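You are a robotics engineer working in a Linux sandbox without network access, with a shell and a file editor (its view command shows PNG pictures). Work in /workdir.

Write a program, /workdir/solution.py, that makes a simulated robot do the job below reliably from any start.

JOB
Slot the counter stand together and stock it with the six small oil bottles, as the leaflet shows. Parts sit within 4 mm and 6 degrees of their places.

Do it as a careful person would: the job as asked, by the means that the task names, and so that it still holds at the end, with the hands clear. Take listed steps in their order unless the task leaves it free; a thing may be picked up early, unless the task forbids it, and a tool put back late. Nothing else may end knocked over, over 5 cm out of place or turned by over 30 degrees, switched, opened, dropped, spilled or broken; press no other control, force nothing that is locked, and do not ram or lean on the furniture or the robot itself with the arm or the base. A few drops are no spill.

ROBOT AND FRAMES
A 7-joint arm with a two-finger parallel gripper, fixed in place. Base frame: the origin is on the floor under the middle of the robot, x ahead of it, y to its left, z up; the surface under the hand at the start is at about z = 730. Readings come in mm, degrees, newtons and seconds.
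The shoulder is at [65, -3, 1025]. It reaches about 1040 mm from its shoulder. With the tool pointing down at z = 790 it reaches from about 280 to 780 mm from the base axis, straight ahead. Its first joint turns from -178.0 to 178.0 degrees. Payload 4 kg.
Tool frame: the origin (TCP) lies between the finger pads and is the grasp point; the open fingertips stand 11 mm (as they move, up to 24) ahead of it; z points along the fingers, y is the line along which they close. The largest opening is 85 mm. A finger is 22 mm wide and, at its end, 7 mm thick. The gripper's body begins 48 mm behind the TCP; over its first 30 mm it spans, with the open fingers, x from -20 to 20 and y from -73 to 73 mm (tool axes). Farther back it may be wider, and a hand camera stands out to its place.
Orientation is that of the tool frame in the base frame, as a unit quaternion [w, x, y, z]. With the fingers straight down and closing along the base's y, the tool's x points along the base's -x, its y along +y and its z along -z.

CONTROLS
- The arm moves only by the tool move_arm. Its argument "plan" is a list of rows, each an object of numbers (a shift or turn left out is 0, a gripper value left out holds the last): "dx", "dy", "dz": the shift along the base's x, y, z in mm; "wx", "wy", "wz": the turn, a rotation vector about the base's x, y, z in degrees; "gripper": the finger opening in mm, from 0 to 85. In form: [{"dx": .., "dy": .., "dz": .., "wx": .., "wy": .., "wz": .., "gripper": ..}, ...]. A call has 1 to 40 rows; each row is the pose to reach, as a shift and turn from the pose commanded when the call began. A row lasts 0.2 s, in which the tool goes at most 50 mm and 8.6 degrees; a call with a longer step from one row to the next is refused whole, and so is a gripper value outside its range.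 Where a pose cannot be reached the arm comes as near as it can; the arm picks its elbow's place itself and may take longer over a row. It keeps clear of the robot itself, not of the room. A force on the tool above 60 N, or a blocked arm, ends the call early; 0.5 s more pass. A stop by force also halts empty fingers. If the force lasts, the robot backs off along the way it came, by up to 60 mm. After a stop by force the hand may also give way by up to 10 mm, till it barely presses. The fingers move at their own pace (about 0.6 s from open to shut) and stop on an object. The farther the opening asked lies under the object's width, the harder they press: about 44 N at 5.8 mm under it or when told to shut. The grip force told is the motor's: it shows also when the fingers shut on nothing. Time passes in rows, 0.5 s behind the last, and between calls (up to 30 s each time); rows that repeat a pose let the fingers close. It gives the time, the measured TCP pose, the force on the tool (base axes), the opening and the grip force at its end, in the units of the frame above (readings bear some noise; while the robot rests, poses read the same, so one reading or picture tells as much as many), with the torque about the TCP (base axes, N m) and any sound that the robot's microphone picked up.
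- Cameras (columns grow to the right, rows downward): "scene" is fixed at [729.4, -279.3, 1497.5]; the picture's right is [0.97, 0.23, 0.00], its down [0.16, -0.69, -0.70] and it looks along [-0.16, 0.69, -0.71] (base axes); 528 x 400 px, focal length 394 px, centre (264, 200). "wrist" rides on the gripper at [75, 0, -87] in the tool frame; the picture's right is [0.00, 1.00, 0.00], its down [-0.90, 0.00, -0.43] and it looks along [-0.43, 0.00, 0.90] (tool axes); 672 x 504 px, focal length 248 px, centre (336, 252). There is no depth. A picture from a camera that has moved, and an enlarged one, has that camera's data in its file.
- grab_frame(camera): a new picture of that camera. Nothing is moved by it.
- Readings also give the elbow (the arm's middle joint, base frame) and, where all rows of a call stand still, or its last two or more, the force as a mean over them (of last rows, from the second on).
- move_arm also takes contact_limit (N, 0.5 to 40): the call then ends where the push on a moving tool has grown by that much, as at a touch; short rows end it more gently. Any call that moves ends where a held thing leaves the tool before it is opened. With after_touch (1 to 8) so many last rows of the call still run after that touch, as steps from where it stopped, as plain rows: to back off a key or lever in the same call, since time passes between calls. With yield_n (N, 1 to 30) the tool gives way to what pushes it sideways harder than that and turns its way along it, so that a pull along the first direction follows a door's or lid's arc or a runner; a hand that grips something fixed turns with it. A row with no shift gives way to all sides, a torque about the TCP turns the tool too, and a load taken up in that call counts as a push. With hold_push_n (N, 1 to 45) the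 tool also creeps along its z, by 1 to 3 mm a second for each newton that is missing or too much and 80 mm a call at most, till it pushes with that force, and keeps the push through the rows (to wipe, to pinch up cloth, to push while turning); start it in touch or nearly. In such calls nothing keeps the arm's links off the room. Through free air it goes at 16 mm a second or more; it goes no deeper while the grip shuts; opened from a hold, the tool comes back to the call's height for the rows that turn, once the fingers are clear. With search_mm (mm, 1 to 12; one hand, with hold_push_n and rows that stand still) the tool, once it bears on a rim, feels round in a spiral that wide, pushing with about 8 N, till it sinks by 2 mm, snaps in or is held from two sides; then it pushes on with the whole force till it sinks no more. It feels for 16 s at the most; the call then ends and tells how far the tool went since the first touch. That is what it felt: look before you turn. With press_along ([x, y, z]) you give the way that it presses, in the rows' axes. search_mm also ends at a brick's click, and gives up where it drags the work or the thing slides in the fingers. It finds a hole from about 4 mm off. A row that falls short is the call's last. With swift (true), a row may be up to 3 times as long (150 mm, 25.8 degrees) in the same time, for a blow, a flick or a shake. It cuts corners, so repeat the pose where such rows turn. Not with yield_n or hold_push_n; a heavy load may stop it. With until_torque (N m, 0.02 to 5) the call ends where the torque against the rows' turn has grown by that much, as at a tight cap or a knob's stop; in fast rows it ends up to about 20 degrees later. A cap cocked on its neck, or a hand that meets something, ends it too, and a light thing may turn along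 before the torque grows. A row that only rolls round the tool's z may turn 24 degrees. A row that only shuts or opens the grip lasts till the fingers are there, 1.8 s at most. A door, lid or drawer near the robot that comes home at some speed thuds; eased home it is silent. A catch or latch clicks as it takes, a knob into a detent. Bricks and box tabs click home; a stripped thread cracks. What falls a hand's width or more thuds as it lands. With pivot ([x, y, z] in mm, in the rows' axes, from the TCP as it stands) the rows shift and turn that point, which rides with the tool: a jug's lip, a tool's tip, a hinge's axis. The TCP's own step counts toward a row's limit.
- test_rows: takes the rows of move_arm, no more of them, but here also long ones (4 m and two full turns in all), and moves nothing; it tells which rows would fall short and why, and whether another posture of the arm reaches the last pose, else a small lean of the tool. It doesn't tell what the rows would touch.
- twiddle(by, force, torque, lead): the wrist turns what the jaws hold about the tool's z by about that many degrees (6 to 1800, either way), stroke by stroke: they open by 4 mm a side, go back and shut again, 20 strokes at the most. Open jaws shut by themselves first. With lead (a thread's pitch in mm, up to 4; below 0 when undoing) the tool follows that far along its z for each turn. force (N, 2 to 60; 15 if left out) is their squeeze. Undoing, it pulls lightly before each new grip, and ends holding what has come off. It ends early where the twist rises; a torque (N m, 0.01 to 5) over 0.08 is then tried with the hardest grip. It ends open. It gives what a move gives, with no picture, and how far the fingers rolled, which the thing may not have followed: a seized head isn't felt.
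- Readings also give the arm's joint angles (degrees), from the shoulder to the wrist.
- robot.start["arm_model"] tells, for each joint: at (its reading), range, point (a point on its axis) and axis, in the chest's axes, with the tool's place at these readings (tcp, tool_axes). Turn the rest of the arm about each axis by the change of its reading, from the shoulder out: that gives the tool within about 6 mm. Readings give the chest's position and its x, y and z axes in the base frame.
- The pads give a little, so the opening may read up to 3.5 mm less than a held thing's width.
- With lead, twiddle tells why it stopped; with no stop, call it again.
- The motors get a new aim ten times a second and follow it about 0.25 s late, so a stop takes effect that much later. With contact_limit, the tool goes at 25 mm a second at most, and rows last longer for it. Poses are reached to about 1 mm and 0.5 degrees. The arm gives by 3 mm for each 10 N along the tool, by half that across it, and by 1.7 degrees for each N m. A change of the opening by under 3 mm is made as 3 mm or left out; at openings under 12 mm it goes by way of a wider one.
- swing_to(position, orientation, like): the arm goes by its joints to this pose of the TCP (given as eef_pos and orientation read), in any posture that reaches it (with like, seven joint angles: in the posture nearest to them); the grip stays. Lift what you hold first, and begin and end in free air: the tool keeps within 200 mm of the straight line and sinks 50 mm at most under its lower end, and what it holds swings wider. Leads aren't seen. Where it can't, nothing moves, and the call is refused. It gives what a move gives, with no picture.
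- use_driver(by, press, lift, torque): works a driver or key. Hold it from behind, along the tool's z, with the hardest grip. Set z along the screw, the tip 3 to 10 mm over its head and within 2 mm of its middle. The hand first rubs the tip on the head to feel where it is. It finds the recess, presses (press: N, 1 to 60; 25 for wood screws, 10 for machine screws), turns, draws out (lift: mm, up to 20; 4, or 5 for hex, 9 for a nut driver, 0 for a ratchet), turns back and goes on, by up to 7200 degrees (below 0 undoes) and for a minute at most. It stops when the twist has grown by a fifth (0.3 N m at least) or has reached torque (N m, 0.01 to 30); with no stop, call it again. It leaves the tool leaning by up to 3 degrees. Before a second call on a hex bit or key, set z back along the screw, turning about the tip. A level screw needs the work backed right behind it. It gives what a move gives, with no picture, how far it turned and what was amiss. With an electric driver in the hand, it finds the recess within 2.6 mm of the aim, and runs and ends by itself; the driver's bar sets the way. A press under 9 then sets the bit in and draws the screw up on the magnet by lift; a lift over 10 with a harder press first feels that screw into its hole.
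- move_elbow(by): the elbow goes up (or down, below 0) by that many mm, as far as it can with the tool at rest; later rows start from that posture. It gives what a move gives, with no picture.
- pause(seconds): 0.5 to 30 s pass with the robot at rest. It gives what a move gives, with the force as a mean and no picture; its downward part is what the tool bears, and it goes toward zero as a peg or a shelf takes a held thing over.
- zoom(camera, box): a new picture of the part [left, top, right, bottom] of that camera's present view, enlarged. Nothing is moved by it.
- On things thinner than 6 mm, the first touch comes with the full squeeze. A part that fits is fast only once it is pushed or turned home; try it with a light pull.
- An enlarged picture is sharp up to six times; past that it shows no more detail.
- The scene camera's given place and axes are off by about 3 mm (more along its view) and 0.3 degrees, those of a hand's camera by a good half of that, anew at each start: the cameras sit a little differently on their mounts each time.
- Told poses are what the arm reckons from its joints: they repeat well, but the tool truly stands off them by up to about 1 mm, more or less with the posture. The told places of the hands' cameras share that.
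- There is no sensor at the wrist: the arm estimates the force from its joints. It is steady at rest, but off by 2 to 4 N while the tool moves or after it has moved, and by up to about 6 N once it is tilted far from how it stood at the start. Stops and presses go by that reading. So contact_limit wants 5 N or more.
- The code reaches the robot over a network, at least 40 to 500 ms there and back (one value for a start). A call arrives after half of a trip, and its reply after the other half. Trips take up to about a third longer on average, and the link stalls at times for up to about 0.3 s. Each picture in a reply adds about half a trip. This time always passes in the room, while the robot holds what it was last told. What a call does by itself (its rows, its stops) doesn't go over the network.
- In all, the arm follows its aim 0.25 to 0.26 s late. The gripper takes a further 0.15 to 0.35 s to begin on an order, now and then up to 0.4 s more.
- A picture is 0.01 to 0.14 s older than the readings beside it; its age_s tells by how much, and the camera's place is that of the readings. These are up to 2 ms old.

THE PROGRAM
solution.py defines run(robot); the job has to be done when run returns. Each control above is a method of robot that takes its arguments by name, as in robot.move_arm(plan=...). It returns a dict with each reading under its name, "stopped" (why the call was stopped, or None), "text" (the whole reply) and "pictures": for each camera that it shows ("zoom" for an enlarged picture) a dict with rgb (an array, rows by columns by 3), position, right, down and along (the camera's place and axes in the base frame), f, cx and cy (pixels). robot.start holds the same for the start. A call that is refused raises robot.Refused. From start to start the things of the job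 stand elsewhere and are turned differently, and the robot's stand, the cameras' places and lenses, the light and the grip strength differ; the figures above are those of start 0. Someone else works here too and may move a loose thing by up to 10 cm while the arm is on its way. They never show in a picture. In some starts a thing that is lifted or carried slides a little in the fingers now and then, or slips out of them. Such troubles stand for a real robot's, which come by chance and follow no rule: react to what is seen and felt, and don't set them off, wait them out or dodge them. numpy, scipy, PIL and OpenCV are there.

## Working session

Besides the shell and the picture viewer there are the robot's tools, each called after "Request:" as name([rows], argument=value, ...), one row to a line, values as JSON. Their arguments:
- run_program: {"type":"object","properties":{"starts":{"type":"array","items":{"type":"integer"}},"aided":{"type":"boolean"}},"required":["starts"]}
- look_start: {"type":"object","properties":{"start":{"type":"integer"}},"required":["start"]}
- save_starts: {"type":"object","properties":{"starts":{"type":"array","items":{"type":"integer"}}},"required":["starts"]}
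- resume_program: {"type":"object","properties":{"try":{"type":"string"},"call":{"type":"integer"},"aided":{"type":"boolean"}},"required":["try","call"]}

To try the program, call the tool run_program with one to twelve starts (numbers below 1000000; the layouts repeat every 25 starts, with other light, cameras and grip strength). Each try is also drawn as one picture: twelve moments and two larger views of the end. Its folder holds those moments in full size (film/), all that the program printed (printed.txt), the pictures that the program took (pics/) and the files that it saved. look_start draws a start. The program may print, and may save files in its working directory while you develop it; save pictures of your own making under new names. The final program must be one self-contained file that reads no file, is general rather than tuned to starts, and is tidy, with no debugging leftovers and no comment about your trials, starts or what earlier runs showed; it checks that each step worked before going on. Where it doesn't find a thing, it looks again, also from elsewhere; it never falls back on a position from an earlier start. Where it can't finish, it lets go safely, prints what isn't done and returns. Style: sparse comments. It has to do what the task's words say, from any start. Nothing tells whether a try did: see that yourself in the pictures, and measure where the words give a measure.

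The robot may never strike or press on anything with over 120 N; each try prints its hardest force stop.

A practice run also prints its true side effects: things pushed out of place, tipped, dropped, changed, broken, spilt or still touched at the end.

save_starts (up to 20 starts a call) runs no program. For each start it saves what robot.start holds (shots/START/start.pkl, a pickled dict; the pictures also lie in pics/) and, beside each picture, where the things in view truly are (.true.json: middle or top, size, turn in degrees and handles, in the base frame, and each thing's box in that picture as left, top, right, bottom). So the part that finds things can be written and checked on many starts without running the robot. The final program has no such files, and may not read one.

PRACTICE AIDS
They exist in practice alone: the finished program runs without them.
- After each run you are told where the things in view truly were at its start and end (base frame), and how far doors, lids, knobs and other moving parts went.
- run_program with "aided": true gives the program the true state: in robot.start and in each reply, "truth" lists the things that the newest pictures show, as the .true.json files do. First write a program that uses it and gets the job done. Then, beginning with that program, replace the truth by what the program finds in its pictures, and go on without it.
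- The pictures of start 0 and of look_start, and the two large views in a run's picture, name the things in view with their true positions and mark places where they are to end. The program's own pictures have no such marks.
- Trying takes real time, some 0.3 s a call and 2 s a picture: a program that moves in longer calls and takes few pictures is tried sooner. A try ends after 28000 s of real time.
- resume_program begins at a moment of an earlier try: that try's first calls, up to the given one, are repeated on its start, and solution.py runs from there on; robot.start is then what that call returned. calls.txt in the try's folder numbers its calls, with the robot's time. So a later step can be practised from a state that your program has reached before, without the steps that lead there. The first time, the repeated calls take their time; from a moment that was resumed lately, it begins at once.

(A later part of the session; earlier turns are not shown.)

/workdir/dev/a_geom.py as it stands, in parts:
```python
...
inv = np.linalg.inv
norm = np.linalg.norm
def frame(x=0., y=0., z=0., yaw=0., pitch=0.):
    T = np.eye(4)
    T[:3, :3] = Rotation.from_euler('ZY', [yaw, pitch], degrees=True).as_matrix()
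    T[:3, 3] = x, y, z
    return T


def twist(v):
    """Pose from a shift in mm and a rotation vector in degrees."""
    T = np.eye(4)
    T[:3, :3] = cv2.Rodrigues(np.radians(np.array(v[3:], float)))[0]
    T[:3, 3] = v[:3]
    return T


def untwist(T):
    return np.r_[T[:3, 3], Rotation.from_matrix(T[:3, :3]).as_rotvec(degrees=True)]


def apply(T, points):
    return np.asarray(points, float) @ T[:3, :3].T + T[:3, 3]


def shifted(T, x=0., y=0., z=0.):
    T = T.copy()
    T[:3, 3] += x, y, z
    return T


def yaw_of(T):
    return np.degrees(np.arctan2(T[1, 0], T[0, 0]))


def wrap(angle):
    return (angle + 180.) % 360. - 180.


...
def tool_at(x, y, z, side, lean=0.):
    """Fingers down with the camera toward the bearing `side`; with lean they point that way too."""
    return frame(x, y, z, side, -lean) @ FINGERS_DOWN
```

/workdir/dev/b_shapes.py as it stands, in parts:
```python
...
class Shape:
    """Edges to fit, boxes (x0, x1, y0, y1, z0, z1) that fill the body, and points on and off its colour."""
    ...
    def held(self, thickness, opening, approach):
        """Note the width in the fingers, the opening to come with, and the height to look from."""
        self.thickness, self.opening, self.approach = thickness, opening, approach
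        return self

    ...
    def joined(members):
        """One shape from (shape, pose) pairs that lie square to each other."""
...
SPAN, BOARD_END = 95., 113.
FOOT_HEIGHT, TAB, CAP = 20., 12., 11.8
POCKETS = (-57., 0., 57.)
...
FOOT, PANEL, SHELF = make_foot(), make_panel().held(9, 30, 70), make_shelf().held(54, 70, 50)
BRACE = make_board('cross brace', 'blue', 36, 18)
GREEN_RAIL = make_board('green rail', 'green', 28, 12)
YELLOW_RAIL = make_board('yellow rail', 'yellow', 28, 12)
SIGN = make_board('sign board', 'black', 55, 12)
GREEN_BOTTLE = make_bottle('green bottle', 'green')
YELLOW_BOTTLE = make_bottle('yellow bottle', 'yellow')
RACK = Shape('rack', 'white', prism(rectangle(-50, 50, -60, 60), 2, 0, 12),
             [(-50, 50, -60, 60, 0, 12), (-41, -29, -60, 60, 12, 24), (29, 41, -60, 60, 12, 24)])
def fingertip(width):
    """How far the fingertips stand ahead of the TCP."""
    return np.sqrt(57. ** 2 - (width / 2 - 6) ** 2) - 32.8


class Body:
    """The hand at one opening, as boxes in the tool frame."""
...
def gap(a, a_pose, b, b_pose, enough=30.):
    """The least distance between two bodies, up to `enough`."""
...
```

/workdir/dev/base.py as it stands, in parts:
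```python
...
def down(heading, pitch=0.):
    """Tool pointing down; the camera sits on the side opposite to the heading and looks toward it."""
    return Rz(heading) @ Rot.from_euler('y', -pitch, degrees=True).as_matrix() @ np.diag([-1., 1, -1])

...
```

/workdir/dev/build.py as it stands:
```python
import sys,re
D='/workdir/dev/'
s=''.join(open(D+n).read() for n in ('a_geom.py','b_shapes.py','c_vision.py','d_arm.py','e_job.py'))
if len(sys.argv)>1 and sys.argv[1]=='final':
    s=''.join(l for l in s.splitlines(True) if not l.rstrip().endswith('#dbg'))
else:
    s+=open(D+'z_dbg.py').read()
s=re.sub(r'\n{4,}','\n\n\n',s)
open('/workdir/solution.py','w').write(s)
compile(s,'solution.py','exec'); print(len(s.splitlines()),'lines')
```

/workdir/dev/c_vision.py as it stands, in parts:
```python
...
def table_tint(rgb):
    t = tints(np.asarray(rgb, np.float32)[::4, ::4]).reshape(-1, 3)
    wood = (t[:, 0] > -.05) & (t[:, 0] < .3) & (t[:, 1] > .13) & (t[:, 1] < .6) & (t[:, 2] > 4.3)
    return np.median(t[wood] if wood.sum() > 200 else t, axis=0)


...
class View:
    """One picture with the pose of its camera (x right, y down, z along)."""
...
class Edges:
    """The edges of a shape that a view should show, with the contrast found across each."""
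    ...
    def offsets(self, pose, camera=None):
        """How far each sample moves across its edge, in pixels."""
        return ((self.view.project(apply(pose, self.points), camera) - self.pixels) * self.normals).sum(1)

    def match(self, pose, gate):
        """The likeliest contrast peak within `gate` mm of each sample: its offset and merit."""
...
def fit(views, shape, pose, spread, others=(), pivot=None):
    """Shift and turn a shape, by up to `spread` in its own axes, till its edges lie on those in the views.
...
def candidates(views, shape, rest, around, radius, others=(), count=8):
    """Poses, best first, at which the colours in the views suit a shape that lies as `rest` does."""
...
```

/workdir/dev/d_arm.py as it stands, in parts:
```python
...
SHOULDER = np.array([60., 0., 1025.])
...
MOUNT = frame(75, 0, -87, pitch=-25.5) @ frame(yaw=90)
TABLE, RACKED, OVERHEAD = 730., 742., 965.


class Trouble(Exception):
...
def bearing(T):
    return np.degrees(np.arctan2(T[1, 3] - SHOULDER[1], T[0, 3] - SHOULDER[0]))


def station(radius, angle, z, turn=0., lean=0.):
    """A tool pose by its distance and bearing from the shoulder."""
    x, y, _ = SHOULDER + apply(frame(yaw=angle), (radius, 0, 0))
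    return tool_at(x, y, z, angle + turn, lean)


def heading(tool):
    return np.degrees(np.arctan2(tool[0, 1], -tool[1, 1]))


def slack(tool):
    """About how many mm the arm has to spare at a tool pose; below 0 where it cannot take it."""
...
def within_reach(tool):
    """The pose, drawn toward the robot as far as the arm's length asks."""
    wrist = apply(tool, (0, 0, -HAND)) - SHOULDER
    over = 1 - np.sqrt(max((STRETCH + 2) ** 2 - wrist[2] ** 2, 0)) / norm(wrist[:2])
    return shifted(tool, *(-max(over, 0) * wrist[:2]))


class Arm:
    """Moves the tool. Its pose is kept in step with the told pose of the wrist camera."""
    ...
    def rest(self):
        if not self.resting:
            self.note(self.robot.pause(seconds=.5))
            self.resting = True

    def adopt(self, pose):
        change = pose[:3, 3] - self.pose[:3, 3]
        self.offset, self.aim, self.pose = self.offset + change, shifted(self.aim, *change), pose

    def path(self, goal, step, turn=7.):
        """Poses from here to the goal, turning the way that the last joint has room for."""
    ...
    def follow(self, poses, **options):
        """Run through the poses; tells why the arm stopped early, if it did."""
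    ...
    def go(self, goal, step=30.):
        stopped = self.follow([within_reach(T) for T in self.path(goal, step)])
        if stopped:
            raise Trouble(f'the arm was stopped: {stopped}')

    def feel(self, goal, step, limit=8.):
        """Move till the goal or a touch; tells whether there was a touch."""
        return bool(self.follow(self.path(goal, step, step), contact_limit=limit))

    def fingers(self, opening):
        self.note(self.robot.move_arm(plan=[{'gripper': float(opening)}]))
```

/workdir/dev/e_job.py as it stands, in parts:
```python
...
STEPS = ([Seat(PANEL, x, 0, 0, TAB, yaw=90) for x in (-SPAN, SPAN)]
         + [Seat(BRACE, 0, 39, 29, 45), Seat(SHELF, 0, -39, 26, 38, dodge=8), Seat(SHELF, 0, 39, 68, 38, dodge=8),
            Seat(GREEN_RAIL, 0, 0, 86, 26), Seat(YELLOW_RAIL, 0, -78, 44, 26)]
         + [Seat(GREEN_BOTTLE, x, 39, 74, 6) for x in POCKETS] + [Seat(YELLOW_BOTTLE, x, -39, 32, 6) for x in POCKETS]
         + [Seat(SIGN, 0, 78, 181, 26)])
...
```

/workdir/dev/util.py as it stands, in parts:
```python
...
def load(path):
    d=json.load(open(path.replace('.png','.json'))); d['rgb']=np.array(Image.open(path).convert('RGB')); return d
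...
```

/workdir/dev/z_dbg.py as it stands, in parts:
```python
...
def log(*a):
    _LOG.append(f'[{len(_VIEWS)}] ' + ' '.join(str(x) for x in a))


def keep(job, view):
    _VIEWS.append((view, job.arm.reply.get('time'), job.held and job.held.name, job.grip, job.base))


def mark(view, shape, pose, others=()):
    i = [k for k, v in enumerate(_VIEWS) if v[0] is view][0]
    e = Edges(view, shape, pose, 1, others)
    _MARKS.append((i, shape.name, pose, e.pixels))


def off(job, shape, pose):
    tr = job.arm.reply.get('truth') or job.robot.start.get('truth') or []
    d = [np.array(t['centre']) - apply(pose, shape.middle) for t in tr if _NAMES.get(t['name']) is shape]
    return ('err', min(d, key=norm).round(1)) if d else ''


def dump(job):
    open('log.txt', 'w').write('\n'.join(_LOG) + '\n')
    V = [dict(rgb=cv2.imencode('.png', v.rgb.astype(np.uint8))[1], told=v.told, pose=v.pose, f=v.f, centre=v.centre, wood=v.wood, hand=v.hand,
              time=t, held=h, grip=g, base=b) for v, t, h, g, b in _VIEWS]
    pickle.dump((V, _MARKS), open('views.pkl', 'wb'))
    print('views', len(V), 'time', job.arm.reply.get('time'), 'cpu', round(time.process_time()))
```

View /tmp/m.png

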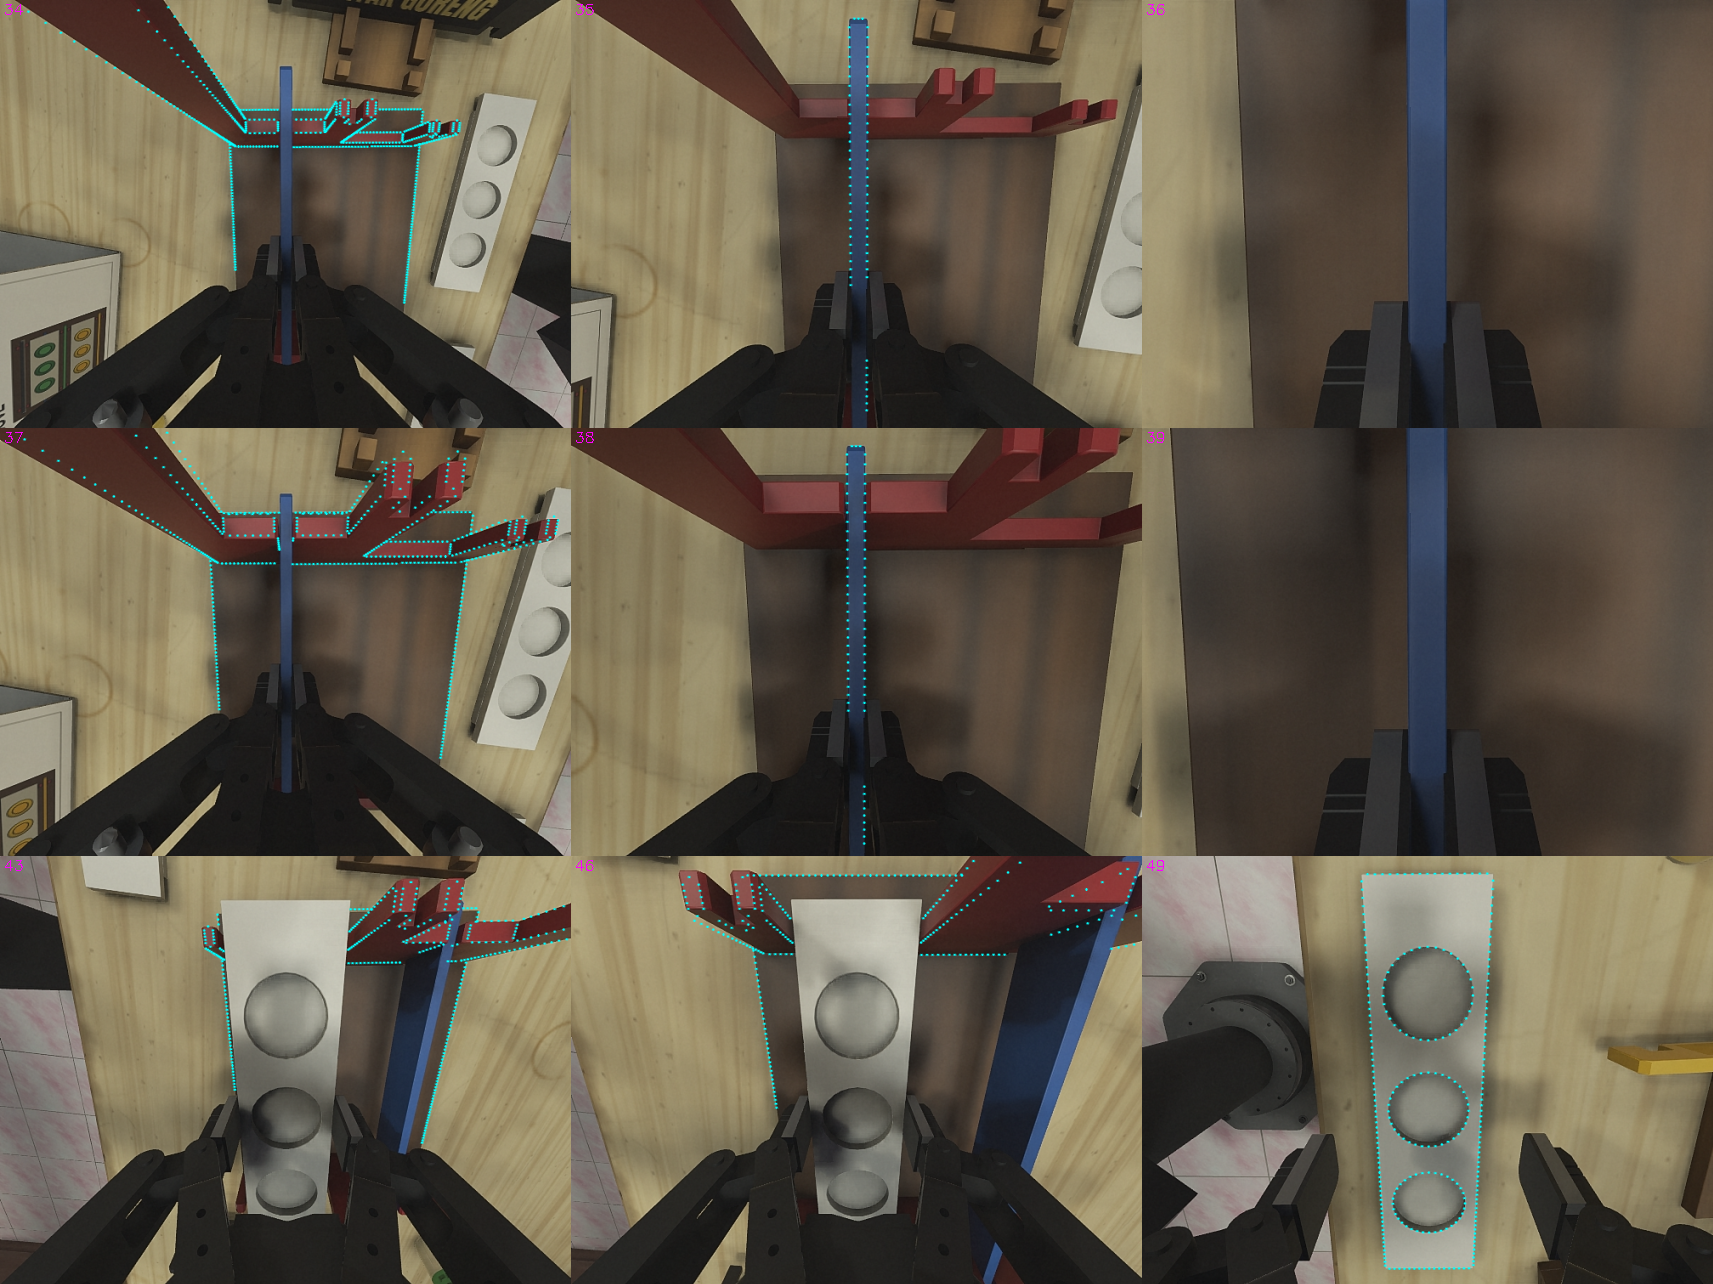

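```bash
cd /workdir; ls runs/010_start1/pics/*.png | sed -n 36,42p; sed -n 140,152p runs/010_start1/calls.txt
```

```text
runs/010_start1/pics/166_zoom.png
runs/010_start1/pics/167_zoom.png
runs/010_start1/pics/168_zoom.png
runs/010_start1/pics/192_zoom.png
runs/010_start1/pics/193_zoom.png
runs/010_start1/pics/194_zoom.png
runs/010_start1/pics/203_zoom.png
140 184.2 s move_arm
141 185.3 s pause
142 185.4 s zoom
143 185.6 s zoom
144 185.8 s zoom
145 186.6 s move_arm
146 187.6 s move_arm
147 188.4 s move_arm
148 189.2 s move_arm
149 190.0 s move_arm
150 190.8 s move_arm
151 192.0 s move_arm
152 193.2 s move_arm
```

```bash
cd /workdir; python - <<'EOF'
import pickle,numpy as np
V,M=pickle.load(open('runs/010_start1/views.pkl','rb'))
print([(i+1,v['time']) for i,v in enumerate(V)][32:40])
v=V[36]; h=V[35]
D='/workdir/dev/'
s=''.join(open(D+n).read() for n in ('a_geom.py','b_shapes.py','c_vision.py','d_arm.py','e_job.py','z_dbg.py'))
s+=f'''
def run(robot):
    base=np.array({v['base'].tolist()}); grip=np.array({v['grip'].tolist()}); lens=np.array({(np.linalg.inv(v['told'])@v['pose']).tolist()})
    a=Arm(robot); a.rest(); out=[]; pics=[]
    def shot():
        r=robot.grab_frame(camera='wrist'); w=View(r['pictures']['wrist'],np.array({v['wood'].tolist()})); a.adopt(w.told@inv(MOUNT)); w.pose=w.told@lens; pics.append((w.rgb.astype(np.uint8),w.pose,w.f,w.centre,a.pose))
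        return [(t['name'][:5],t['centre'],t['tilt']) for t in r['truth'] if t['name'] in('stand foot','side panel','cross brace')]
    shot(); a.aim=a.pose
    seat=STEPS[2]
    for z in (47,44,41,38,35,32,29,26,23,20,17,14,11,8,4,0,-4):
        a.follow(a.path(base@shifted(seat.pose,z=z)@inv(grip),2.01),contact_limit=40); a.rest()
        print(z,untwist(inv(base@seat.pose)@a.pose@grip),a.force@base[:3,:3],np.array(a.reply['torque'])@base[:3,:3],a.reply['joint angles'])
        t=shot()
        if z in (47,38,26,14,-4): print('    ',t)
    pickle.dump((pics,base),open('x.pkl','wb'))
'''
open('/workdir/solution.py','w').write(s)
EOF
```

```text
[(33, 175.3), (34, 185.3), (35, 185.3), (36, 185.3), (37, 205.1), (38, 205.1), (39, 205.1), (40, 217.2)]
```

Request:
resume_program(try="010_start1", call=145, aided=true)

```text
start 1: the program ran to its end; ended at 226 s after 53 calls; force stops 0; side effects: cs brace is still touched; picture: runs/011_start1/film.png
truly, at the start (base frame, mm): stand foot middle [508.0, 387.0, 740.0], turned -37.0 degrees; side panel middle [395.0, 527.0, 845.0], turned -41.0 degrees; side panel middle [611.0, 246.0, 845.0], turned -45.0 degrees; cross brace middle [364.0, 554.0, 760.0], turned 49.0 degrees; yellow price rail middle [332.0, 582.0, 756.0], turned 49.0 degrees; green price rail middle [670.0, 187.0, 756.0], turned 45.0 degrees; sign board middle [641.0, 216.0, 769.0], turned 45.0 degrees; bottle shelf middle [219.0, 414.0, 736.0], turned -44.0 degrees; small palm oil bottle middle [249.0, 728.0, 788.0], turned -92.0 degrees; small palm oil bottle middle [204.0, 584.0, 788.0], turned -141.0 degrees; small palm oil bottle middle [429.0, 725.0, 788.0], turned 40.0 degrees; bottle shelf middle [432.0, 228.0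, 736.0], turned -45.0 degrees; small coconut oil bottle middle [667.0, 77.0, 788.0], turned 178.0 degrees; small coconut oil bottle middle [752.0, 141.0, 788.0], turned -125.0 degrees; small coconut oil bottle middle [811.0, 351.0, 788.0], turned 85.0 degrees; board holder middle [641.0, 216.0, 742.0], turned -45.0 degrees
truly, at the end (base frame, mm): stand foot middle [508.0, 388.0, 740.0], turned -37.0 degrees; side panel middle [433.0, 443.0, 842.0], turned -37.0 degrees; side panel middle [583.0, 331.0, 842.0], turned -37.0 degrees; cross brace middle [531.0, 419.0, 786.0], turned -37.0 degrees; yellow price rail middle [332.0, 582.0, 756.0], turned 49.0 degrees; green price rail middle [670.0, 187.0, 756.0], turned 45.0 degrees; sign board middle [641.0, 216.0, 769.0], turned 45.0 degrees; bottle shelf middle [219.0, 414.0, 736.0], turned -44.0 degrees; small palm oil bottle middle [249.0, 728.0, 788.0], turned -92.0 degrees; small palm oil bottle middle [204.0, 584.0, 788.0], turned -141.0 degrees; small palm oil bottle middle [429.0, 725.0, 788.0], turned 40.0 degrees; bottle shelf middle [432.0, 228.0, 736.0], turned -45.0 degrees; small coconut oil bottle middle [667.0, 77.0, 788.0], turned 178.0 degrees; small coconut oil bottle middle [752.0, 141.0, 788.0], turned -125.0 degrees; small coconut oil bottle middle [811.0, 351.0, 788.0], turned 85.0 degrees; board holder middle [641.0, 216.0, 742.0], turned -45.0 degrees
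3.1, -0.6, 63.1, -82.1]
41 [ 0.68 -0.51 41.43 -0.23 -0.03 -0.03] [0.28 0.46 0.2 ] [ 0.04 -0.14  0.34] [57.7, 53.5, 20.5, 62.7, -0.6, 63.5, -82.0]
38 [ 0.5  -0.58 39.45 -0.23 -0.03 -0.03] [-0.36 -0.02  1.2 ] [-0.08 -0.13  0.25] [57.7, 53.6, 20.5, 62.8, -0.6, 63.2, -82.0]
     [('stand', [508.0, 387.0, 740.0], 0), ('side ', [432.0, 444.0, 842.0], 0), ('side ', [584.0, 330.0, 842.0], 0), ('cross', [530.0, 419.0, 825.0], 0)]
35 [ 0.34  0.02 37.08 -0.03  0.04  0.11] [-0.92  0.56  2.5 ] [ 0.08 -0.07  0.28] [57.7, 53.7, 20.5, 63.2, -0.7, 62.7, -82.0]
32 [ 0.23 -0.22 33.82 -0.16  0.11 -0.02] [-0.68 -0.76  2.7 ] [-0.1  -0.02 -0.01] [57.6, 54.0, 20.5, 63.1, -0.7, 62.6, -82.1]
29 [ 0.42  0.2  31.01 -0.16  0.11 -0.02] [-0.66 -0.62  2.6 ] [-0.03 -0.12  0.04] [57.6, 54.2, 20.4, 63.3, -0.7, 62.2, -82.1]
26 [ 0.26 -0.93 28.11 -0.16  0.11 -0.02] [-0.5 -0.5  2.5] [-0.   -0.01  0.09] [57.6, 54.4, 20.4, 63.5, -0.8, 61.9, -82.2]
     [('stand', [508.0, 387.0, 740.0], 0), ('side ', [432.0, 444.0, 841.0], 0), ('side ', [584.0, 330.0, 841.0], 0), ('cross', [531.0, 419.0, 813.0], 0)]
23 [ 0.13 -0.27 25.51 -0.18  0.11  0.09] [-0.44 -0.58  2.5 ] [ 0.   -0.17  0.27] [57.6, 54.6, 20.4, 63.6, -0.8, 61.6, -82.2]
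20 [ 0.5  -0.08 22.32 -0.18  0.11  0.09] [-0.22 -0.54  2.5 ] [-0.18 -0.02  0.22] [57.6, 54.8, 20.4, 63.7, -0.8, 61.2, -82.3]
17 [ 0.75 -0.05 19.11 -0.18  0.11  0.09] [-0.18 -0.76  2.6 ] [-0.02 -0.05  0.32] [57.6, 55.0, 20.3, 63.9, -0.9, 60.8, -82.4]
14 [ 0.29 -0.02 17.01 -0.14 -0.    0.09] [ 0.04 -0.72  3.6 ] [ 0.07 -0.15  0.34] [57.6, 55.2, 20.3, 64.0, -0.9, 60.5, -82.4]
     [('stand', [508.0, 387.0, 740.0], 0), ('side ', [432.0, 444.0, 841.0], 0), ('side ', [584.0, 330.0, 841.0], 0), ('cross', [531.0, 419.0, 802.0], 0)]
11 [ 0.8  -0.14 16.88 -0.01  0.03 -0.03] [ 0.64 -1.02  7.4 ] [ 0.04 -0.13  0.36] [57.7, 55.1, 20.3, 64.1, -0.9, 60.4, -82.4]
8 [ 1.02 -0.05 16.47 -0.01  0.03 -0.03] [ 0.7 -2.1 11.1] [-0.01 -0.12  0.37] [57.6, 55.2, 20.3, 64.2, -0.9, 60.3, -82.4]
4 [ 1.83 -0.39  3.13 -0.16 -0.26 -0.05] [ 1.74  1.68 -2.3 ] [-0.05 -0.22  0.31] [57.8, 56.2, 20.4, 64.7, -0.8, 58.9, -82.8]
0 [ 1.38 -0.47  0.72 -0.14 -0.37  0.06] [1.82 1.24 0.  ] [-0.05 -0.44  0.18] [57.9, 56.4, 20.5, 64.9, -0.8, 58.6, -83.0]
-4 [ 1.42  0.11  0.68  0.02 -0.44 -0.03] [ 1.48 -0.64  5.8 ] [-0.08 -0.38  0.16] [57.9, 56.4, 20.5, 64.9, -0.8, 58.4, -83.0]
     [('stand', [508.0, 388.0, 740.0], 0), ('side ', [433.0, 443.0, 842.0], 1), ('side ', [583.0, 331.0, 842.0], 0), ('cross', [531.0, 419.0, 786.0], 0)]
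```

```bash
cd /workdir/dev; cat > e_job.py <<'EOF'


# ---------------------------------------------------------------- the plan

class Seat:
    """A part's place in the stand (x along the shelves, y to the back), how deep it goes in, and how hard."""

    def __init__(self, shape, x, y, z, depth, push, yaw=0., dodge=0.):
        self.shape, self.depth, self.push, self.dodge = shape, depth, push, dodge
        self.pose = frame(x, y, FOOT_HEIGHT - TAB + z, yaw)
        self.hover = shifted(self.pose, y=-dodge, z=depth + 14)


STEPS = [*(Seat(PANEL, x, 0, 0, TAB, 16, yaw=90) for x in (-SPAN, SPAN)),
         Seat(BRACE, 0, 39, 29, 45, 20),
         Seat(SHELF, 0, -39, 26, 38, 14, dodge=8), Seat(SHELF, 0, 39, 68, 38, 14, dodge=8),
         Seat(GREEN_RAIL, 0, 0, 86, 26, 20), Seat(YELLOW_RAIL, 0, -78, 44, 26, 20),
         *(Seat(GREEN_BOTTLE, x, 39, 74, 6, 6) for x in POCKETS),
         *(Seat(YELLOW_BOTTLE, x, -39, 32, 6, 6) for x in POCKETS),
         Seat(SIGN, 0, 78, 181, 26, 20)]
KIT = ((PANEL, RACKED), (SIGN, RACKED), (BRACE, RACKED), (GREEN_RAIL, RACKED), (YELLOW_RAIL, RACKED),
       (SHELF, TABLE), (GREEN_BOTTLE, TABLE), (YELLOW_BOTTLE, TABLE))


def grips(shape):
    """Ways to hold a part, best first: how little each is liked, and the tool's pose in the part's frame."""
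    def hold(x, tips, side, lean):
        a = np.radians(lean)
        z = tips + fingertip(shape.thickness) * np.cos(a) + 11 * abs(np.sin(a))
        return frame(yaw=side) @ tool_at(x, 0, z, 0, lean)
    if shape is PANEL:
        ways = [(abs(lean - 26) / 8, hold(2, 55, 0, lean)) for lean in (26, 34)]
    elif shape is SHELF:
        ways = [(abs(lean - 6) / 6, hold(0, 2, side, lean)) for side in (0, 180) for lean in (-6, 0, 6)]
    elif shape.rounds:
        ways = [(abs(lean - 15) / 10, hold(-16 * np.sin(np.radians(lean)), 100, side, lean))
                for side in range(0, 360, 15) for lean in (5, 15, 25, 33, 40, 46)]
    else:
        ways = [(abs(lean - 16) / 8 + tips / 12, hold(8, tips, side, lean))
                for side in (0, 180) for lean in (8, 16, 24) for tips in (4, 10, 15)]
    return sorted(ways, key=lambda way: way[0])


def turns(shape):
    """Turns about the upright that leave a part looking the same."""
    return [frame(yaw=yaw) for yaw in range(0, 360, 15 if shape.rounds else 360 if shape is PANEL else 180)]


def settings(seat, grip, base, margin=0.):
    """The turns of a seat at which the arm reaches it with this grip, best first."""
    out = []
    for turn in turns(seat.shape):
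        tools = [base @ pose @ turn @ grip for pose in (seat.pose, seat.hover)]
        spare = min(map(slack, tools))
        if spare > margin:
            askew = abs(wrap(heading(tools[0]) - yaw_of(base) - 90)) / 60 if seat.shape.rounds else 0
            out.append((max(0, 15 - spare) / 15 + askew, turn))
    return sorted(out, key=lambda option: option[0])


def workable(base, margin):
    """Whether the arm reaches every seat of a stand at this pose."""
    return all(settings(seat, grips(seat.shape)[0][1], base, margin) for seat in STEPS if not seat.shape.rounds)


def room(tool, width, things, rises=(0, 12, 30, 60, 100)):
    """The least gap, up to 12 mm, that the hand leaves to things as it comes down to a pose."""
    near = [t for t in things if norm(apply(t.pose, t.shape.middle)[:2] - tool[:2, 3]) < 330]
    return min((gap(body(round(width)), within_reach(shifted(tool, z=rise)), t.shape, t.pose, 12.)
                for t in near for rise in rises), default=12.)


@functools.lru_cache(None)
def body(width):
    return Body(width)


class Thing:
    def __init__(self, shape, pose):
        self.shape, self.pose = shape, pose


# ---------------------------------------------------------------- the job

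class Job:
    def __init__(self, robot):
        self.robot, self.arm = robot, Arm(robot)
        self.wide = robot.start['pictures']['wrist']
        self.wood = table_tint(self.wide['rgb'])
        self.lens, self.level = np.eye(4), 0.
        self.base, self.loose, self.racks = None, [], []
        self.done = {}
        self.held = self.grip = None

    # ---- what is where

    def built(self, but=None):
        return [Thing(seat.shape, self.base @ pose) for seat, pose in self.done.items() if seat is not but]

    def surroundings(self, but=None):
        stand = [] if self.base is None else [Thing(FOOT, self.base)] + self.built(but)
        return [thing for thing in self.loose + self.racks if thing is not but] + stand

    def screens(self, but=None):
        """What may hide a part from the camera."""
        return [(t.shape.boxes, t.pose) for t in self.surroundings(but) if t.shape is not FOOT]

    def target(self, seat):
        """A seat's pose in the stand, following the parts that bear it as they really stand."""
        x, y, z = seat.pose[:3, 3]
        if seat.shape.rounds:
            bearers = [(s, (x, y, z)) for s in self.done if s.shape is SHELF and s.pose[1, 3] == y]
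        else:
            bearers = [(s, (s.pose[0, 3], y, z + 15)) for s in self.done if s.shape is PANEL]
        if seat.shape is PANEL or not bearers:
            return seat.pose
        moves = np.array([apply(self.done[s] @ inv(s.pose), p) - p for s, p in bearers])
        log('  bearers', *moves)  #dbg
        skew = np.degrees((moves[-1, 1] - moves[0, 1]) / (2 * SPAN))
        return shifted(seat.pose, *moves.mean(0)[:2]) @ frame(yaw=skew)

    # ---- looking

    def picture(self, around=None):
        """A wrist picture, enlarged around some points if these are given."""
        self.arm.rest()
        if around is None:
            picture = self.robot.grab_frame(camera='wrist')['pictures']['wrist']
        else:
            size = np.array(self.wide['rgb'].shape[1::-1])
            q = apply(inv(self.arm.pose @ MOUNT @ self.lens), around)
            pixels = q[:, :2] / np.maximum(q[:, 2:], 1) * self.wide['f'] + (self.wide['cx'], self.wide['cy'])
            low, high = (pixels.min(0) - 14).clip(0, size), (pixels.max(0) + 14).clip(0, size)
            span = np.ceil(np.clip(((high - low) / size).max(), .25, 1) * 168) / 168 * size
            corner = np.round((low + high - span) / 2).clip(0, size - span)
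            box = [int(round(v)) for v in (*corner, *(corner + span))]
            picture = self.robot.zoom(camera='wrist', box=box)['pictures']['zoom']
        view = View(picture, self.wood)
        self.arm.adopt(view.told @ inv(MOUNT))
        view.pose = view.told @ self.lens
        view.hand = [(body(round(self.held.thickness if self.held else self.arm.width)).front, self.arm.pose)]
        keep(self, view)  #dbg
        return view

    def tour(self, stations, around=None):
        views = []
        for pose in stations:
            self.travel(within_reach(pose))
            views.append(self.picture(around))
        return views

    def detect(self, views, shape, z, around, radius, count=1, but=None):
        """Up to `count` poses of a part that stands at height z where nothing else is known to be."""
        screens, found = self.screens(but), []
        for score, guess in candidates(views, shape, frame(z=z + self.level), around, radius, screens, count + 5):
            pose, support = fit(views, shape, guess, (10, 10, 0, 0, 0, 0 if shape.rounds else 4), screens)
            if support > .3 and score + support > .8:
                found.append((score + support, pose))
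        taken = [t for t in self.surroundings(but) if t.shape is not RACK]
        poses = []
        for merit, pose in sorted(found, key=lambda f: -f[0]):
            if len(poses) < count and all(gap(shape, pose, t.shape, t.pose) > -1.5 for t in taken):
                poses.append(pose)
                taken.append(Thing(shape, pose))
                log('  found', shape.name, round(merit, 2), pose[:2, 3], round(yaw_of(pose)), off(self, shape, pose))  #dbg
        return poses

    def calibrate(self):
        """Find how the camera really sits on the hand, from views of the foot."""
        radius, angle = min(norm(self.base[:2, 3] - SHOULDER[:2]), 620), bearing(self.base)
        views = self.tour([station(radius + lean, angle, 1005, turn, lean)
                           for turn, lean in ((135, 0), (45, 0), (0, 25), (-45, 0), (-135, 0))],
                          apply(self.base, FOOT.wire))
        screens = self.screens()
        start, x = fit(views, FOOT, self.base, (10, 10, 0, 0, 0, 3), screens)[0], np.zeros(10)

        def foot(x):
            return start @ frame(*x[6:])

        def misses(x):
            return np.concatenate([(e.offsets(foot(x), e.view.told @ twist(x[:6])) - offset) * merit
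                                   for e, offset, merit in found] + [x * (.3, .3, .3, 3, 3, 3, 0, 0, .3, 0)])

        for gate in (6, 4, 2, 1, .8):
            sets = [Edges(view, FOOT, foot(x), gate, screens) for view in views]
            found = [(e, *e.match(foot(x), gate)) for e in sets if e.count]
            x = least_squares(misses, x, loss='soft_l1', f_scale=.5).x
            for view in views:
                view.pose = view.told @ twist(x[:6])
        support = fit(views, FOOT, foot(x), (1, 1, 0, 0, 0, .3), screens)[1]
        log('lens', x, support)  #dbg
        if support > .55:
            self.lens, self.base = twist(x[:6]), foot(x)
            self.level = self.base[2, 3] - TABLE
        return support > .55

    def find_foot(self):
        scene = self.robot.start['pictures']['scene']
        eye, along = np.array(scene['position']), np.array(scene['along'])
        angle = bearing(frame(*(eye + along * (TABLE - eye[2]) / along[2])))
        for shift in (0, -40, 40, 0):
            self.base = None
            views = self.tour([station(560, angle + shift + a, 1090, lean=15) for a in (20, -20)])
            self.wood = table_tint(np.vstack([view.rgb for view in views]))
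            for self.base in self.detect(views, FOOT, TABLE, station(560, angle + shift, 0)[:2, 3], 420):
                if self.calibrate():
                    if abs(wrap(yaw_of(self.base) + 90 - bearing(self.base))) > 90:
                        self.base = self.base @ frame(yaw=180)
                    return
        raise Trouble('the foot was not found')

    def take_stock(self):
        """Find all the parts that are not yet in the stand."""
        angle, views = bearing(self.base), []
        self.loose = []
        for fan in ([(560, -34, 15), (700, -20, 32), (560, 0, 15), (700, 20, 32), (560, 34, 15)],
                    [(620, 50, 25), (420, 22, 10), (420, -22, 10), (620, -50, 25)]):
            views += self.tour([station(r, angle + a, 1090, lean=lean) for r, a, lean in fan])
            missing = 0
            for shape, z in KIT:
                count = sum(s.shape is shape for s in STEPS if s not in self.done)
                count -= sum(t.shape is shape for t in self.loose)
                if count:
                    poses = self.detect(views, shape, z, self.base[:2, 3], 600, count)
                    self.loose += [Thing(shape, pose) for pose in poses]
                    missing += count - len(poses)
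            if not missing:
                break
        self.racks = self.racks or [Thing(RACK, shifted(t.pose, z=TABLE - RACKED))
                                    for t in self.loose if t.shape in (BRACE, SIGN)]

    def look_around(self, pose):
        radius = norm(pose[:2, 3] - SHOULDER[:2])
        return self.tour([station(np.clip(radius - 60, 380, 720), bearing(pose) + a, 1060, lean=radius / 28)
                          for a in (-8, 8)])

    def find_again(self, thing):
        """Look for a part that is no longer where it was."""
        self.loose.remove(thing)
        views = self.look_around(thing.pose)
        poses = self.detect(views, thing.shape, dict(KIT)[thing.shape], thing.pose[:2, 3], 160)
        self.loose += [Thing(thing.shape, pose) for pose in poses]

    def sight(self, thing, spread):
        """Look at a part from where the hand is; tells whether it is still there."""
        shape = thing.shape
        view = self.picture(apply(thing.pose, shape.wire))
        pose, support = fit([view], shape, thing.pose, (spread, spread, 0, 0, 0, 0 if shape.rounds else spread / 2.5),
                            self.screens(thing))
        log('  sight', untwist(inv(thing.pose) @ pose), round(support, 2), off(self, shape, pose))  #dbg
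        mark(view, shape, pose, self.screens(thing))  #dbg
        if support > .55:
            thing.pose = pose
        return support > .55

    def sight_stand(self, views, spread, screens=()):
        """Correct the stand's pose from pictures; tells whether they show it."""
        whole = Shape.joined([(FOOT, np.eye(4))] + [(s.shape, T) for s, T in self.done.items() if not s.shape.rounds])
        screens = [*screens, *((t.shape.boxes, t.pose) for t in self.loose + self.built() if t.shape.rounds)]
        base, support = fit(views, whole, self.base, (spread, spread, 0, 0, 0, spread / 3), screens)
        log('  stand', untwist(inv(self.base) @ base), round(support, 2))  #dbg
        mark(views[0], whole, base, screens)  #dbg
        if support > .45:
            self.base = base
        return support > .45

    def inspect(self, seats, sides=(0,)):
        """Look at the stand from the front and measure where some of its parts sit."""
        stations = []
        for x in sides:
            options = [self.base @ tool_at(x, -back, z, 90, lean)
                       for back, z, lean in ((160, 290, 38), (110, 310, 28), (50, 340, 18), (20, 340, 8))]
            stations.append(max(options, key=lambda tool: min(slack(tool), 10)))
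        views = self.tour(stations, np.vstack([apply(t.pose, t.shape.wire) for t in [Thing(FOOT, self.base)] + self.built()]))
        if not self.sight_stand(views, 8):
            return False
        self.base = fit(views, FOOT, self.base, (3, 3, 0, 0, 0, 1), self.screens())[0]
        seen = True
        for seat in seats:
            shape = seat.shape
            spread = ((1, 2, 3, 2, 1, .5) if shape is PANEL else (2, 1.5, 5, 2, 2, .5) if shape is SHELF else
                      (2, 2, 5, 3, 3, 0) if shape.rounds else (4, .7, 5, 1, 2, .3))
            pose, support = fit(views, shape, self.base @ self.done[seat], spread, self.screens(seat), (0, 0, 8))
            log('  sits', shape.name, untwist(inv(self.base @ seat.pose) @ pose), round(support, 2))  #dbg
            mark(views[0], shape, pose, self.screens(seat))  #dbg
            if support > .4:
                self.done[seat] = inv(self.base) @ pose
            seen &= support > .4
        return seen

    def sight_held(self):
        """See where the part sits in the fingers. Gives the pictures, or None if it is not made out."""
        shape, arm = self.held, self.arm
        wide = self.picture()
        shown = Edges(wide, shape, arm.pose @ self.grip, 1).points
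        views = [wide, self.picture(apply(arm.pose @ self.grip, shown))]
        part, pivot = arm.pose @ self.grip, apply(inv(self.grip), (0, 0, 12))
        rigid = (0, 0, 0) if shape.rounds else (1, 0, 1)
        pose, support = fit(views, shape, part, (8, 1.5, 8, 2 if shape.rounds else 1, 6, rigid[2]), pivot=pivot)
        slide = untwist(inv(part @ frame(*pivot)) @ pose @ frame(*pivot))
        log('  in hand', slide, round(support, 2))  #dbg
        if abs(slide[2]) < 2.2 and norm(slide[3:5]) < 1.5:
            pose, support = fit(views, shape, part, (3, 1.5, 0, .5, 0, rigid[2]), pivot=pivot)
            log('  in hand', untwist(inv(part @ frame(*pivot)) @ pose @ frame(*pivot)), round(support, 2))  #dbg
        mark(views[1], shape, pose)  #dbg
        self.grip = inv(arm.pose) @ pose
        return views

    # ---- moving

    def lowest(self, tool):
        points = body(round(self.arm.width)).wire
        if self.held:
            points = np.vstack([points, apply(self.grip, self.held.wire)])
        return apply(tool, points)[:, 2].min()

    def travel(self, goal):
        """Up, across above everything, and down."""
        def raised(tool):
            return shifted(tool, z=max(0., OVERHEAD - self.lowest(tool)))
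        for pose in (raised(self.arm.aim), raised(goal), goal):
            if norm(untwist(inv(pose) @ self.arm.aim)) > 1:
                self.arm.go(pose)

    def choose_turn(self, seat, grip):
        best = None
        for cost, turn in settings(seat, grip, self.base):
            if best and cost > best[0]:
                break
            free = room(self.base @ seat.pose @ turn @ grip, seat.shape.opening, self.surroundings())
            if free > 1.5 and (not best or cost + (12 - free) / 5 < best[0]):
                best = cost + (12 - free) / 5, turn
        return best

    def choose_grip(self, thing, seat):
        options = []
        for cost, grip in grips(thing.shape):
            tool = thing.pose @ grip
            spare = min(slack(tool), slack(shifted(tool, z=25)))
            if spare > 0:
                options.append((cost + max(0, 20 - spare) / 10 + abs(wrap(heading(tool) - bearing(tool))) / 120, grip))
        best = None
        for cost, grip in sorted(options, key=lambda option: option[0]):
            if best and cost > best[0]:
                break
            free = room(thing.pose @ grip, thing.shape.opening, self.surroundings(thing))
            turn = free > 1.5 and self.choose_turn(seat, grip)
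            if turn and (not best or cost + (12 - free) / 5 + turn[0] < best[0]):
                best = cost + (12 - free) / 5 + turn[0], grip
        if not best:
            raise Trouble(f'no way to hold the {thing.shape.name}')
        return best[1]

    def draw_near(self):
        """Pull the foot toward the robot by its far edge, if the back of the stand would be out of reach."""
        arm = self.arm
        for _ in range(3):
            if workable(self.base, 3):
                return
            options = []
            for side, half in ((90, 95), (270, 95), (0, 125), (180, 125)):
                rim = self.base @ frame(yaw=side) @ frame(half)
                for drift, length in itertools.product((0, -.2, .2), range(10, 160, 8)):
                    pull = rim[:3, :3] @ (-length, drift * length, 0)
                    if workable(shifted(self.base, *pull), 8):
                        free = min(gap(FOOT, shifted(self.base, *(pull * t)), thing.shape, thing.pose, 10.)
                                   for thing in self.loose + self.racks for t in (.3, .6, 1))
                        options.append((length + 20 * abs(drift) + 5 * (10 - free) + 999 * (free < 2), rim, pull))
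                        if len(options) > 40:
                            break
            if not options:
                raise Trouble('the stand is out of reach')
            cost, rim, pull = min(options, key=lambda option: option[0])
            log('pull', cost, pull)  #dbg
            tool = max((rim @ tool_at(24, 0, 21, 0, lean) for lean in (20, 28, 36, 44)), key=lambda T: min(slack(T), 15))
            arm.fingers(85)
            self.travel(shifted(tool, z=50))
            if self.sight_stand([self.picture()], 6) and not arm.feel(tool, 5):
                arm.feel(shifted(tool, *(pull - 14 * rim[:3, 0])), 5, 25)
                arm.go(shifted(arm.aim, *(10 * rim[:3, 0])), 5)
                self.base = shifted(self.base, *pull)
            self.inspect([])

    def pick(self, thing, seat):
        """Take a part; tells whether it is in the fingers."""
        shape, arm = thing.shape, self.arm
        grip = self.choose_grip(thing, seat)
        log('pick', shape.name, grip[:3, 3], 'lean', round(np.degrees(np.arccos(-grip[2, 2]))))  #dbg
        arm.fingers(shape.opening)
        self.travel(within_reach(shifted(thing.pose @ grip, z=shape.approach)))
        if not self.sight(thing, 8):
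            return False
        arm.go(shifted(thing.pose @ grip, z=shape.approach - 6))
        if arm.feel(thing.pose @ grip, 4, 6) or not self.sight(thing, 3):
            log('  not there', arm.reply['stopped'])  #dbg
            return False
        if norm(untwist(inv(thing.pose @ grip) @ arm.pose)) > 1.5:
            arm.go(thing.pose @ grip, 2)
        arm.fingers(shape.thickness - 4 if shape.rounds else 0)
        log('  width', arm.width, arm.force, arm.reply['grasp_force'])  #dbg
        if not -3.8 < arm.width - shape.thickness < 2:
            arm.fingers(shape.opening)
            return False
        self.loose.remove(thing)
        self.held, self.grip = shape, inv(arm.pose) @ thing.pose
        arm.go(shifted(arm.aim, z=24), 6)
        return True

    def insert(self, seat):
        """Set the held part into its seat and push it home; tells whether it got there."""
        arm, shape = self.arm, self.held
        turn = self.choose_turn(seat, inv(self.grip))[1]
        target = self.target(seat)

        def tool(x=0., y=0., z=0.):
            return self.base @ shifted(target, x, y, z) @ turn @ inv(self.grip)

        def height():
            return (inv(self.base) @ arm.pose @ self.grip)[2, 3] - target[2, 3]

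        self.travel(tool(y=-seat.dodge, z=seat.depth + 14))
        for x, y in ((0, 0), (0, 0), (.8, .8), (-.8, -.8), (.8, -.8), (-.8, .8)):
            arm.go(tool(y=-seat.dodge, z=seat.depth + 12), 8)
            views = self.sight_held()
            if not self.sight_stand(views[:1], 5, [(shape.boxes, arm.pose @ self.grip)]):
                raise Trouble('the stand is not where it was')
            arm.go(tool(x, y, seat.depth + 5), 5)
            for shake, more in ((0, 0), (1.2, .3), (-1.2, .6), (0, 1)):
                push = seat.push * (1 + more)
                if shake:
                    arm.go(tool(x + shake, y, height() + 1), 2)
                arm.feel(tool(x + shake, y, -3 - GIVE * push), 2.5, push)
                reached = height()
                log('  pushed', x, y, shake, untwist(inv(self.base @ target @ turn) @ arm.pose @ self.grip), arm.force)  #dbg
                if reached < 2 or reached > seat.depth - 2 and more > .5 or shape.rounds:
                    break
            if reached < 2:
                arm.go(tool(z=reached + .5), 3)
                return True
        return False

    def place(self, seat):
        arm, shape = self.arm, self.held
        if not self.insert(seat):
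            raise Trouble(f'the {shape.name} does not go in')
        arm.fingers(shape.opening)
        self.held = None
        self.done[seat] = self.target(seat)
        arm.go(shifted(arm.aim, z=36), 9)
        self.inspect([s for s in self.done if s is seat or s.shape is PANEL and not shape.rounds])

    def work(self):
        self.find_foot()
        self.take_stock()
        self.draw_near()
        for seat in STEPS:
            for _ in range(5):
                if not any(t.shape is seat.shape for t in self.loose):
                    self.take_stock()
                thing = min((t for t in self.loose if t.shape is seat.shape), default=None,
                            key=lambda t: norm(t.pose[:3, 3] - (self.base @ seat.pose)[:3, 3]))
                if thing and self.pick(thing, seat):
                    self.place(seat)
                    break
                if thing:
                    self.find_again(thing)
            else:
                raise Trouble(f'the {seat.shape.name} could not be taken')
        self.inspect(STEPS, (-90, 0, 90))


def run(robot):
    job = Job(robot)
    try:
        job.work()
    except Trouble as trouble:
        print('Not done:', trouble)
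    finally:  #dbg
        dump(job)  #dbg
EOF
python - <<'EOF'
p='d_arm.py'; s=open(p).read()
s=s.replace("TABLE, RACKED, OVERHEAD = 730., 742., 965.\n","TABLE, RACKED, OVERHEAD = 730., 742., 965.\nGIVE = .65\n")
open(p,'w').write(s)
EOF
python build.py
```

```text
1168 lines
```

Request:
run_program(starts=[1], aided=true)

```text
start 1: the program ran to its end; ended at 478 s after 313 calls; force stops 0; side effects: none; picture: runs/012_start1/film.png
truly, at the start (base frame, mm): stand foot middle [508.0, 387.0, 740.0], turned -37.0 degrees; side panel middle [395.0, 527.0, 845.0], turned -41.0 degrees; side panel middle [611.0, 246.0, 845.0], turned -45.0 degrees; cross brace middle [364.0, 554.0, 760.0], turned 49.0 degrees; yellow price rail middle [332.0, 582.0, 756.0], turned 49.0 degrees; green price rail middle [670.0, 187.0, 756.0], turned 45.0 degrees; sign board middle [641.0, 216.0, 769.0], turned 45.0 degrees; bottle shelf middle [219.0, 414.0, 736.0], turned -44.0 degrees; small palm oil bottle middle [249.0, 728.0, 788.0], turned -92.0 degrees; small palm oil bottle middle [204.0, 584.0, 788.0], turned -141.0 degrees; small palm oil bottle middle [429.0, 725.0, 788.0], turned 40.0 degrees; bottle shelf middle [432.0, 228.0, 736.0], turned -45.0 degrees; small coconut oil bottle middle [667.0, 77.0, 788.0], turned 178.0 degrees; small coconut oil bottle middle [752.0, 141.0, 788.0], turned -125.0 degrees; small coconut oil bottle middle [811.0, 351.0, 788.0], turned 85.0 degrees; board holder middle [641.0, 216.0, 742.0], turned -45.0 degrees
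truly, at the end (base frame, mm): stand foot middle [511.0, 385.0, 740.0], turned -37.0 degrees; side panel middle [435.0, 441.0, 842.0], turned -37.0 degrees; side panel middle [587.0, 328.0, 841.0], turned -37.0 degrees; cross brace middle [534.0, 416.0, 786.0], turned 143.0 degrees; yellow price rail middle [464.0, 323.0, 797.0], turned -37.0 degrees; green price rail middle [511.0, 385.0, 838.0], turned -37.0 degrees; sign board middle [641.0, 216.0, 769.0], turned 45.0 degrees; bottle shelf middle [534.0, 416.0, 812.0], turned 143.0 degrees; small palm oil bottle middle [249.0, 728.0, 788.0], turned -92.0 degrees; small palm oil bottle middle [204.0, 584.0, 788.0], turned -141.0 degrees; small palm oil bottle middle [429.0, 725.0, 788.0], turned 40.0 degrees; bottle shelf middle [487.0, 354.0, 770.0], turned -37.0 degrees; small coconut oil bottle middle [668.0, 77.0, 788.0], turned 175.0 degrees; small coconut oil bottle middle [534.0, 416.0, 870.0], turned -86.0 degrees; small coconut oil bottle middle [487.0, 450.0, 870.0], turned 108.0 degrees; board holder middle [641.0, 216.0, 742.0], turned -45.0 degrees
Not done: the arm was stopped: stopped in row 5: the held thing left the tool; the commanded pose is now the measured one
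views 61 time 478.0 cpu 22
```

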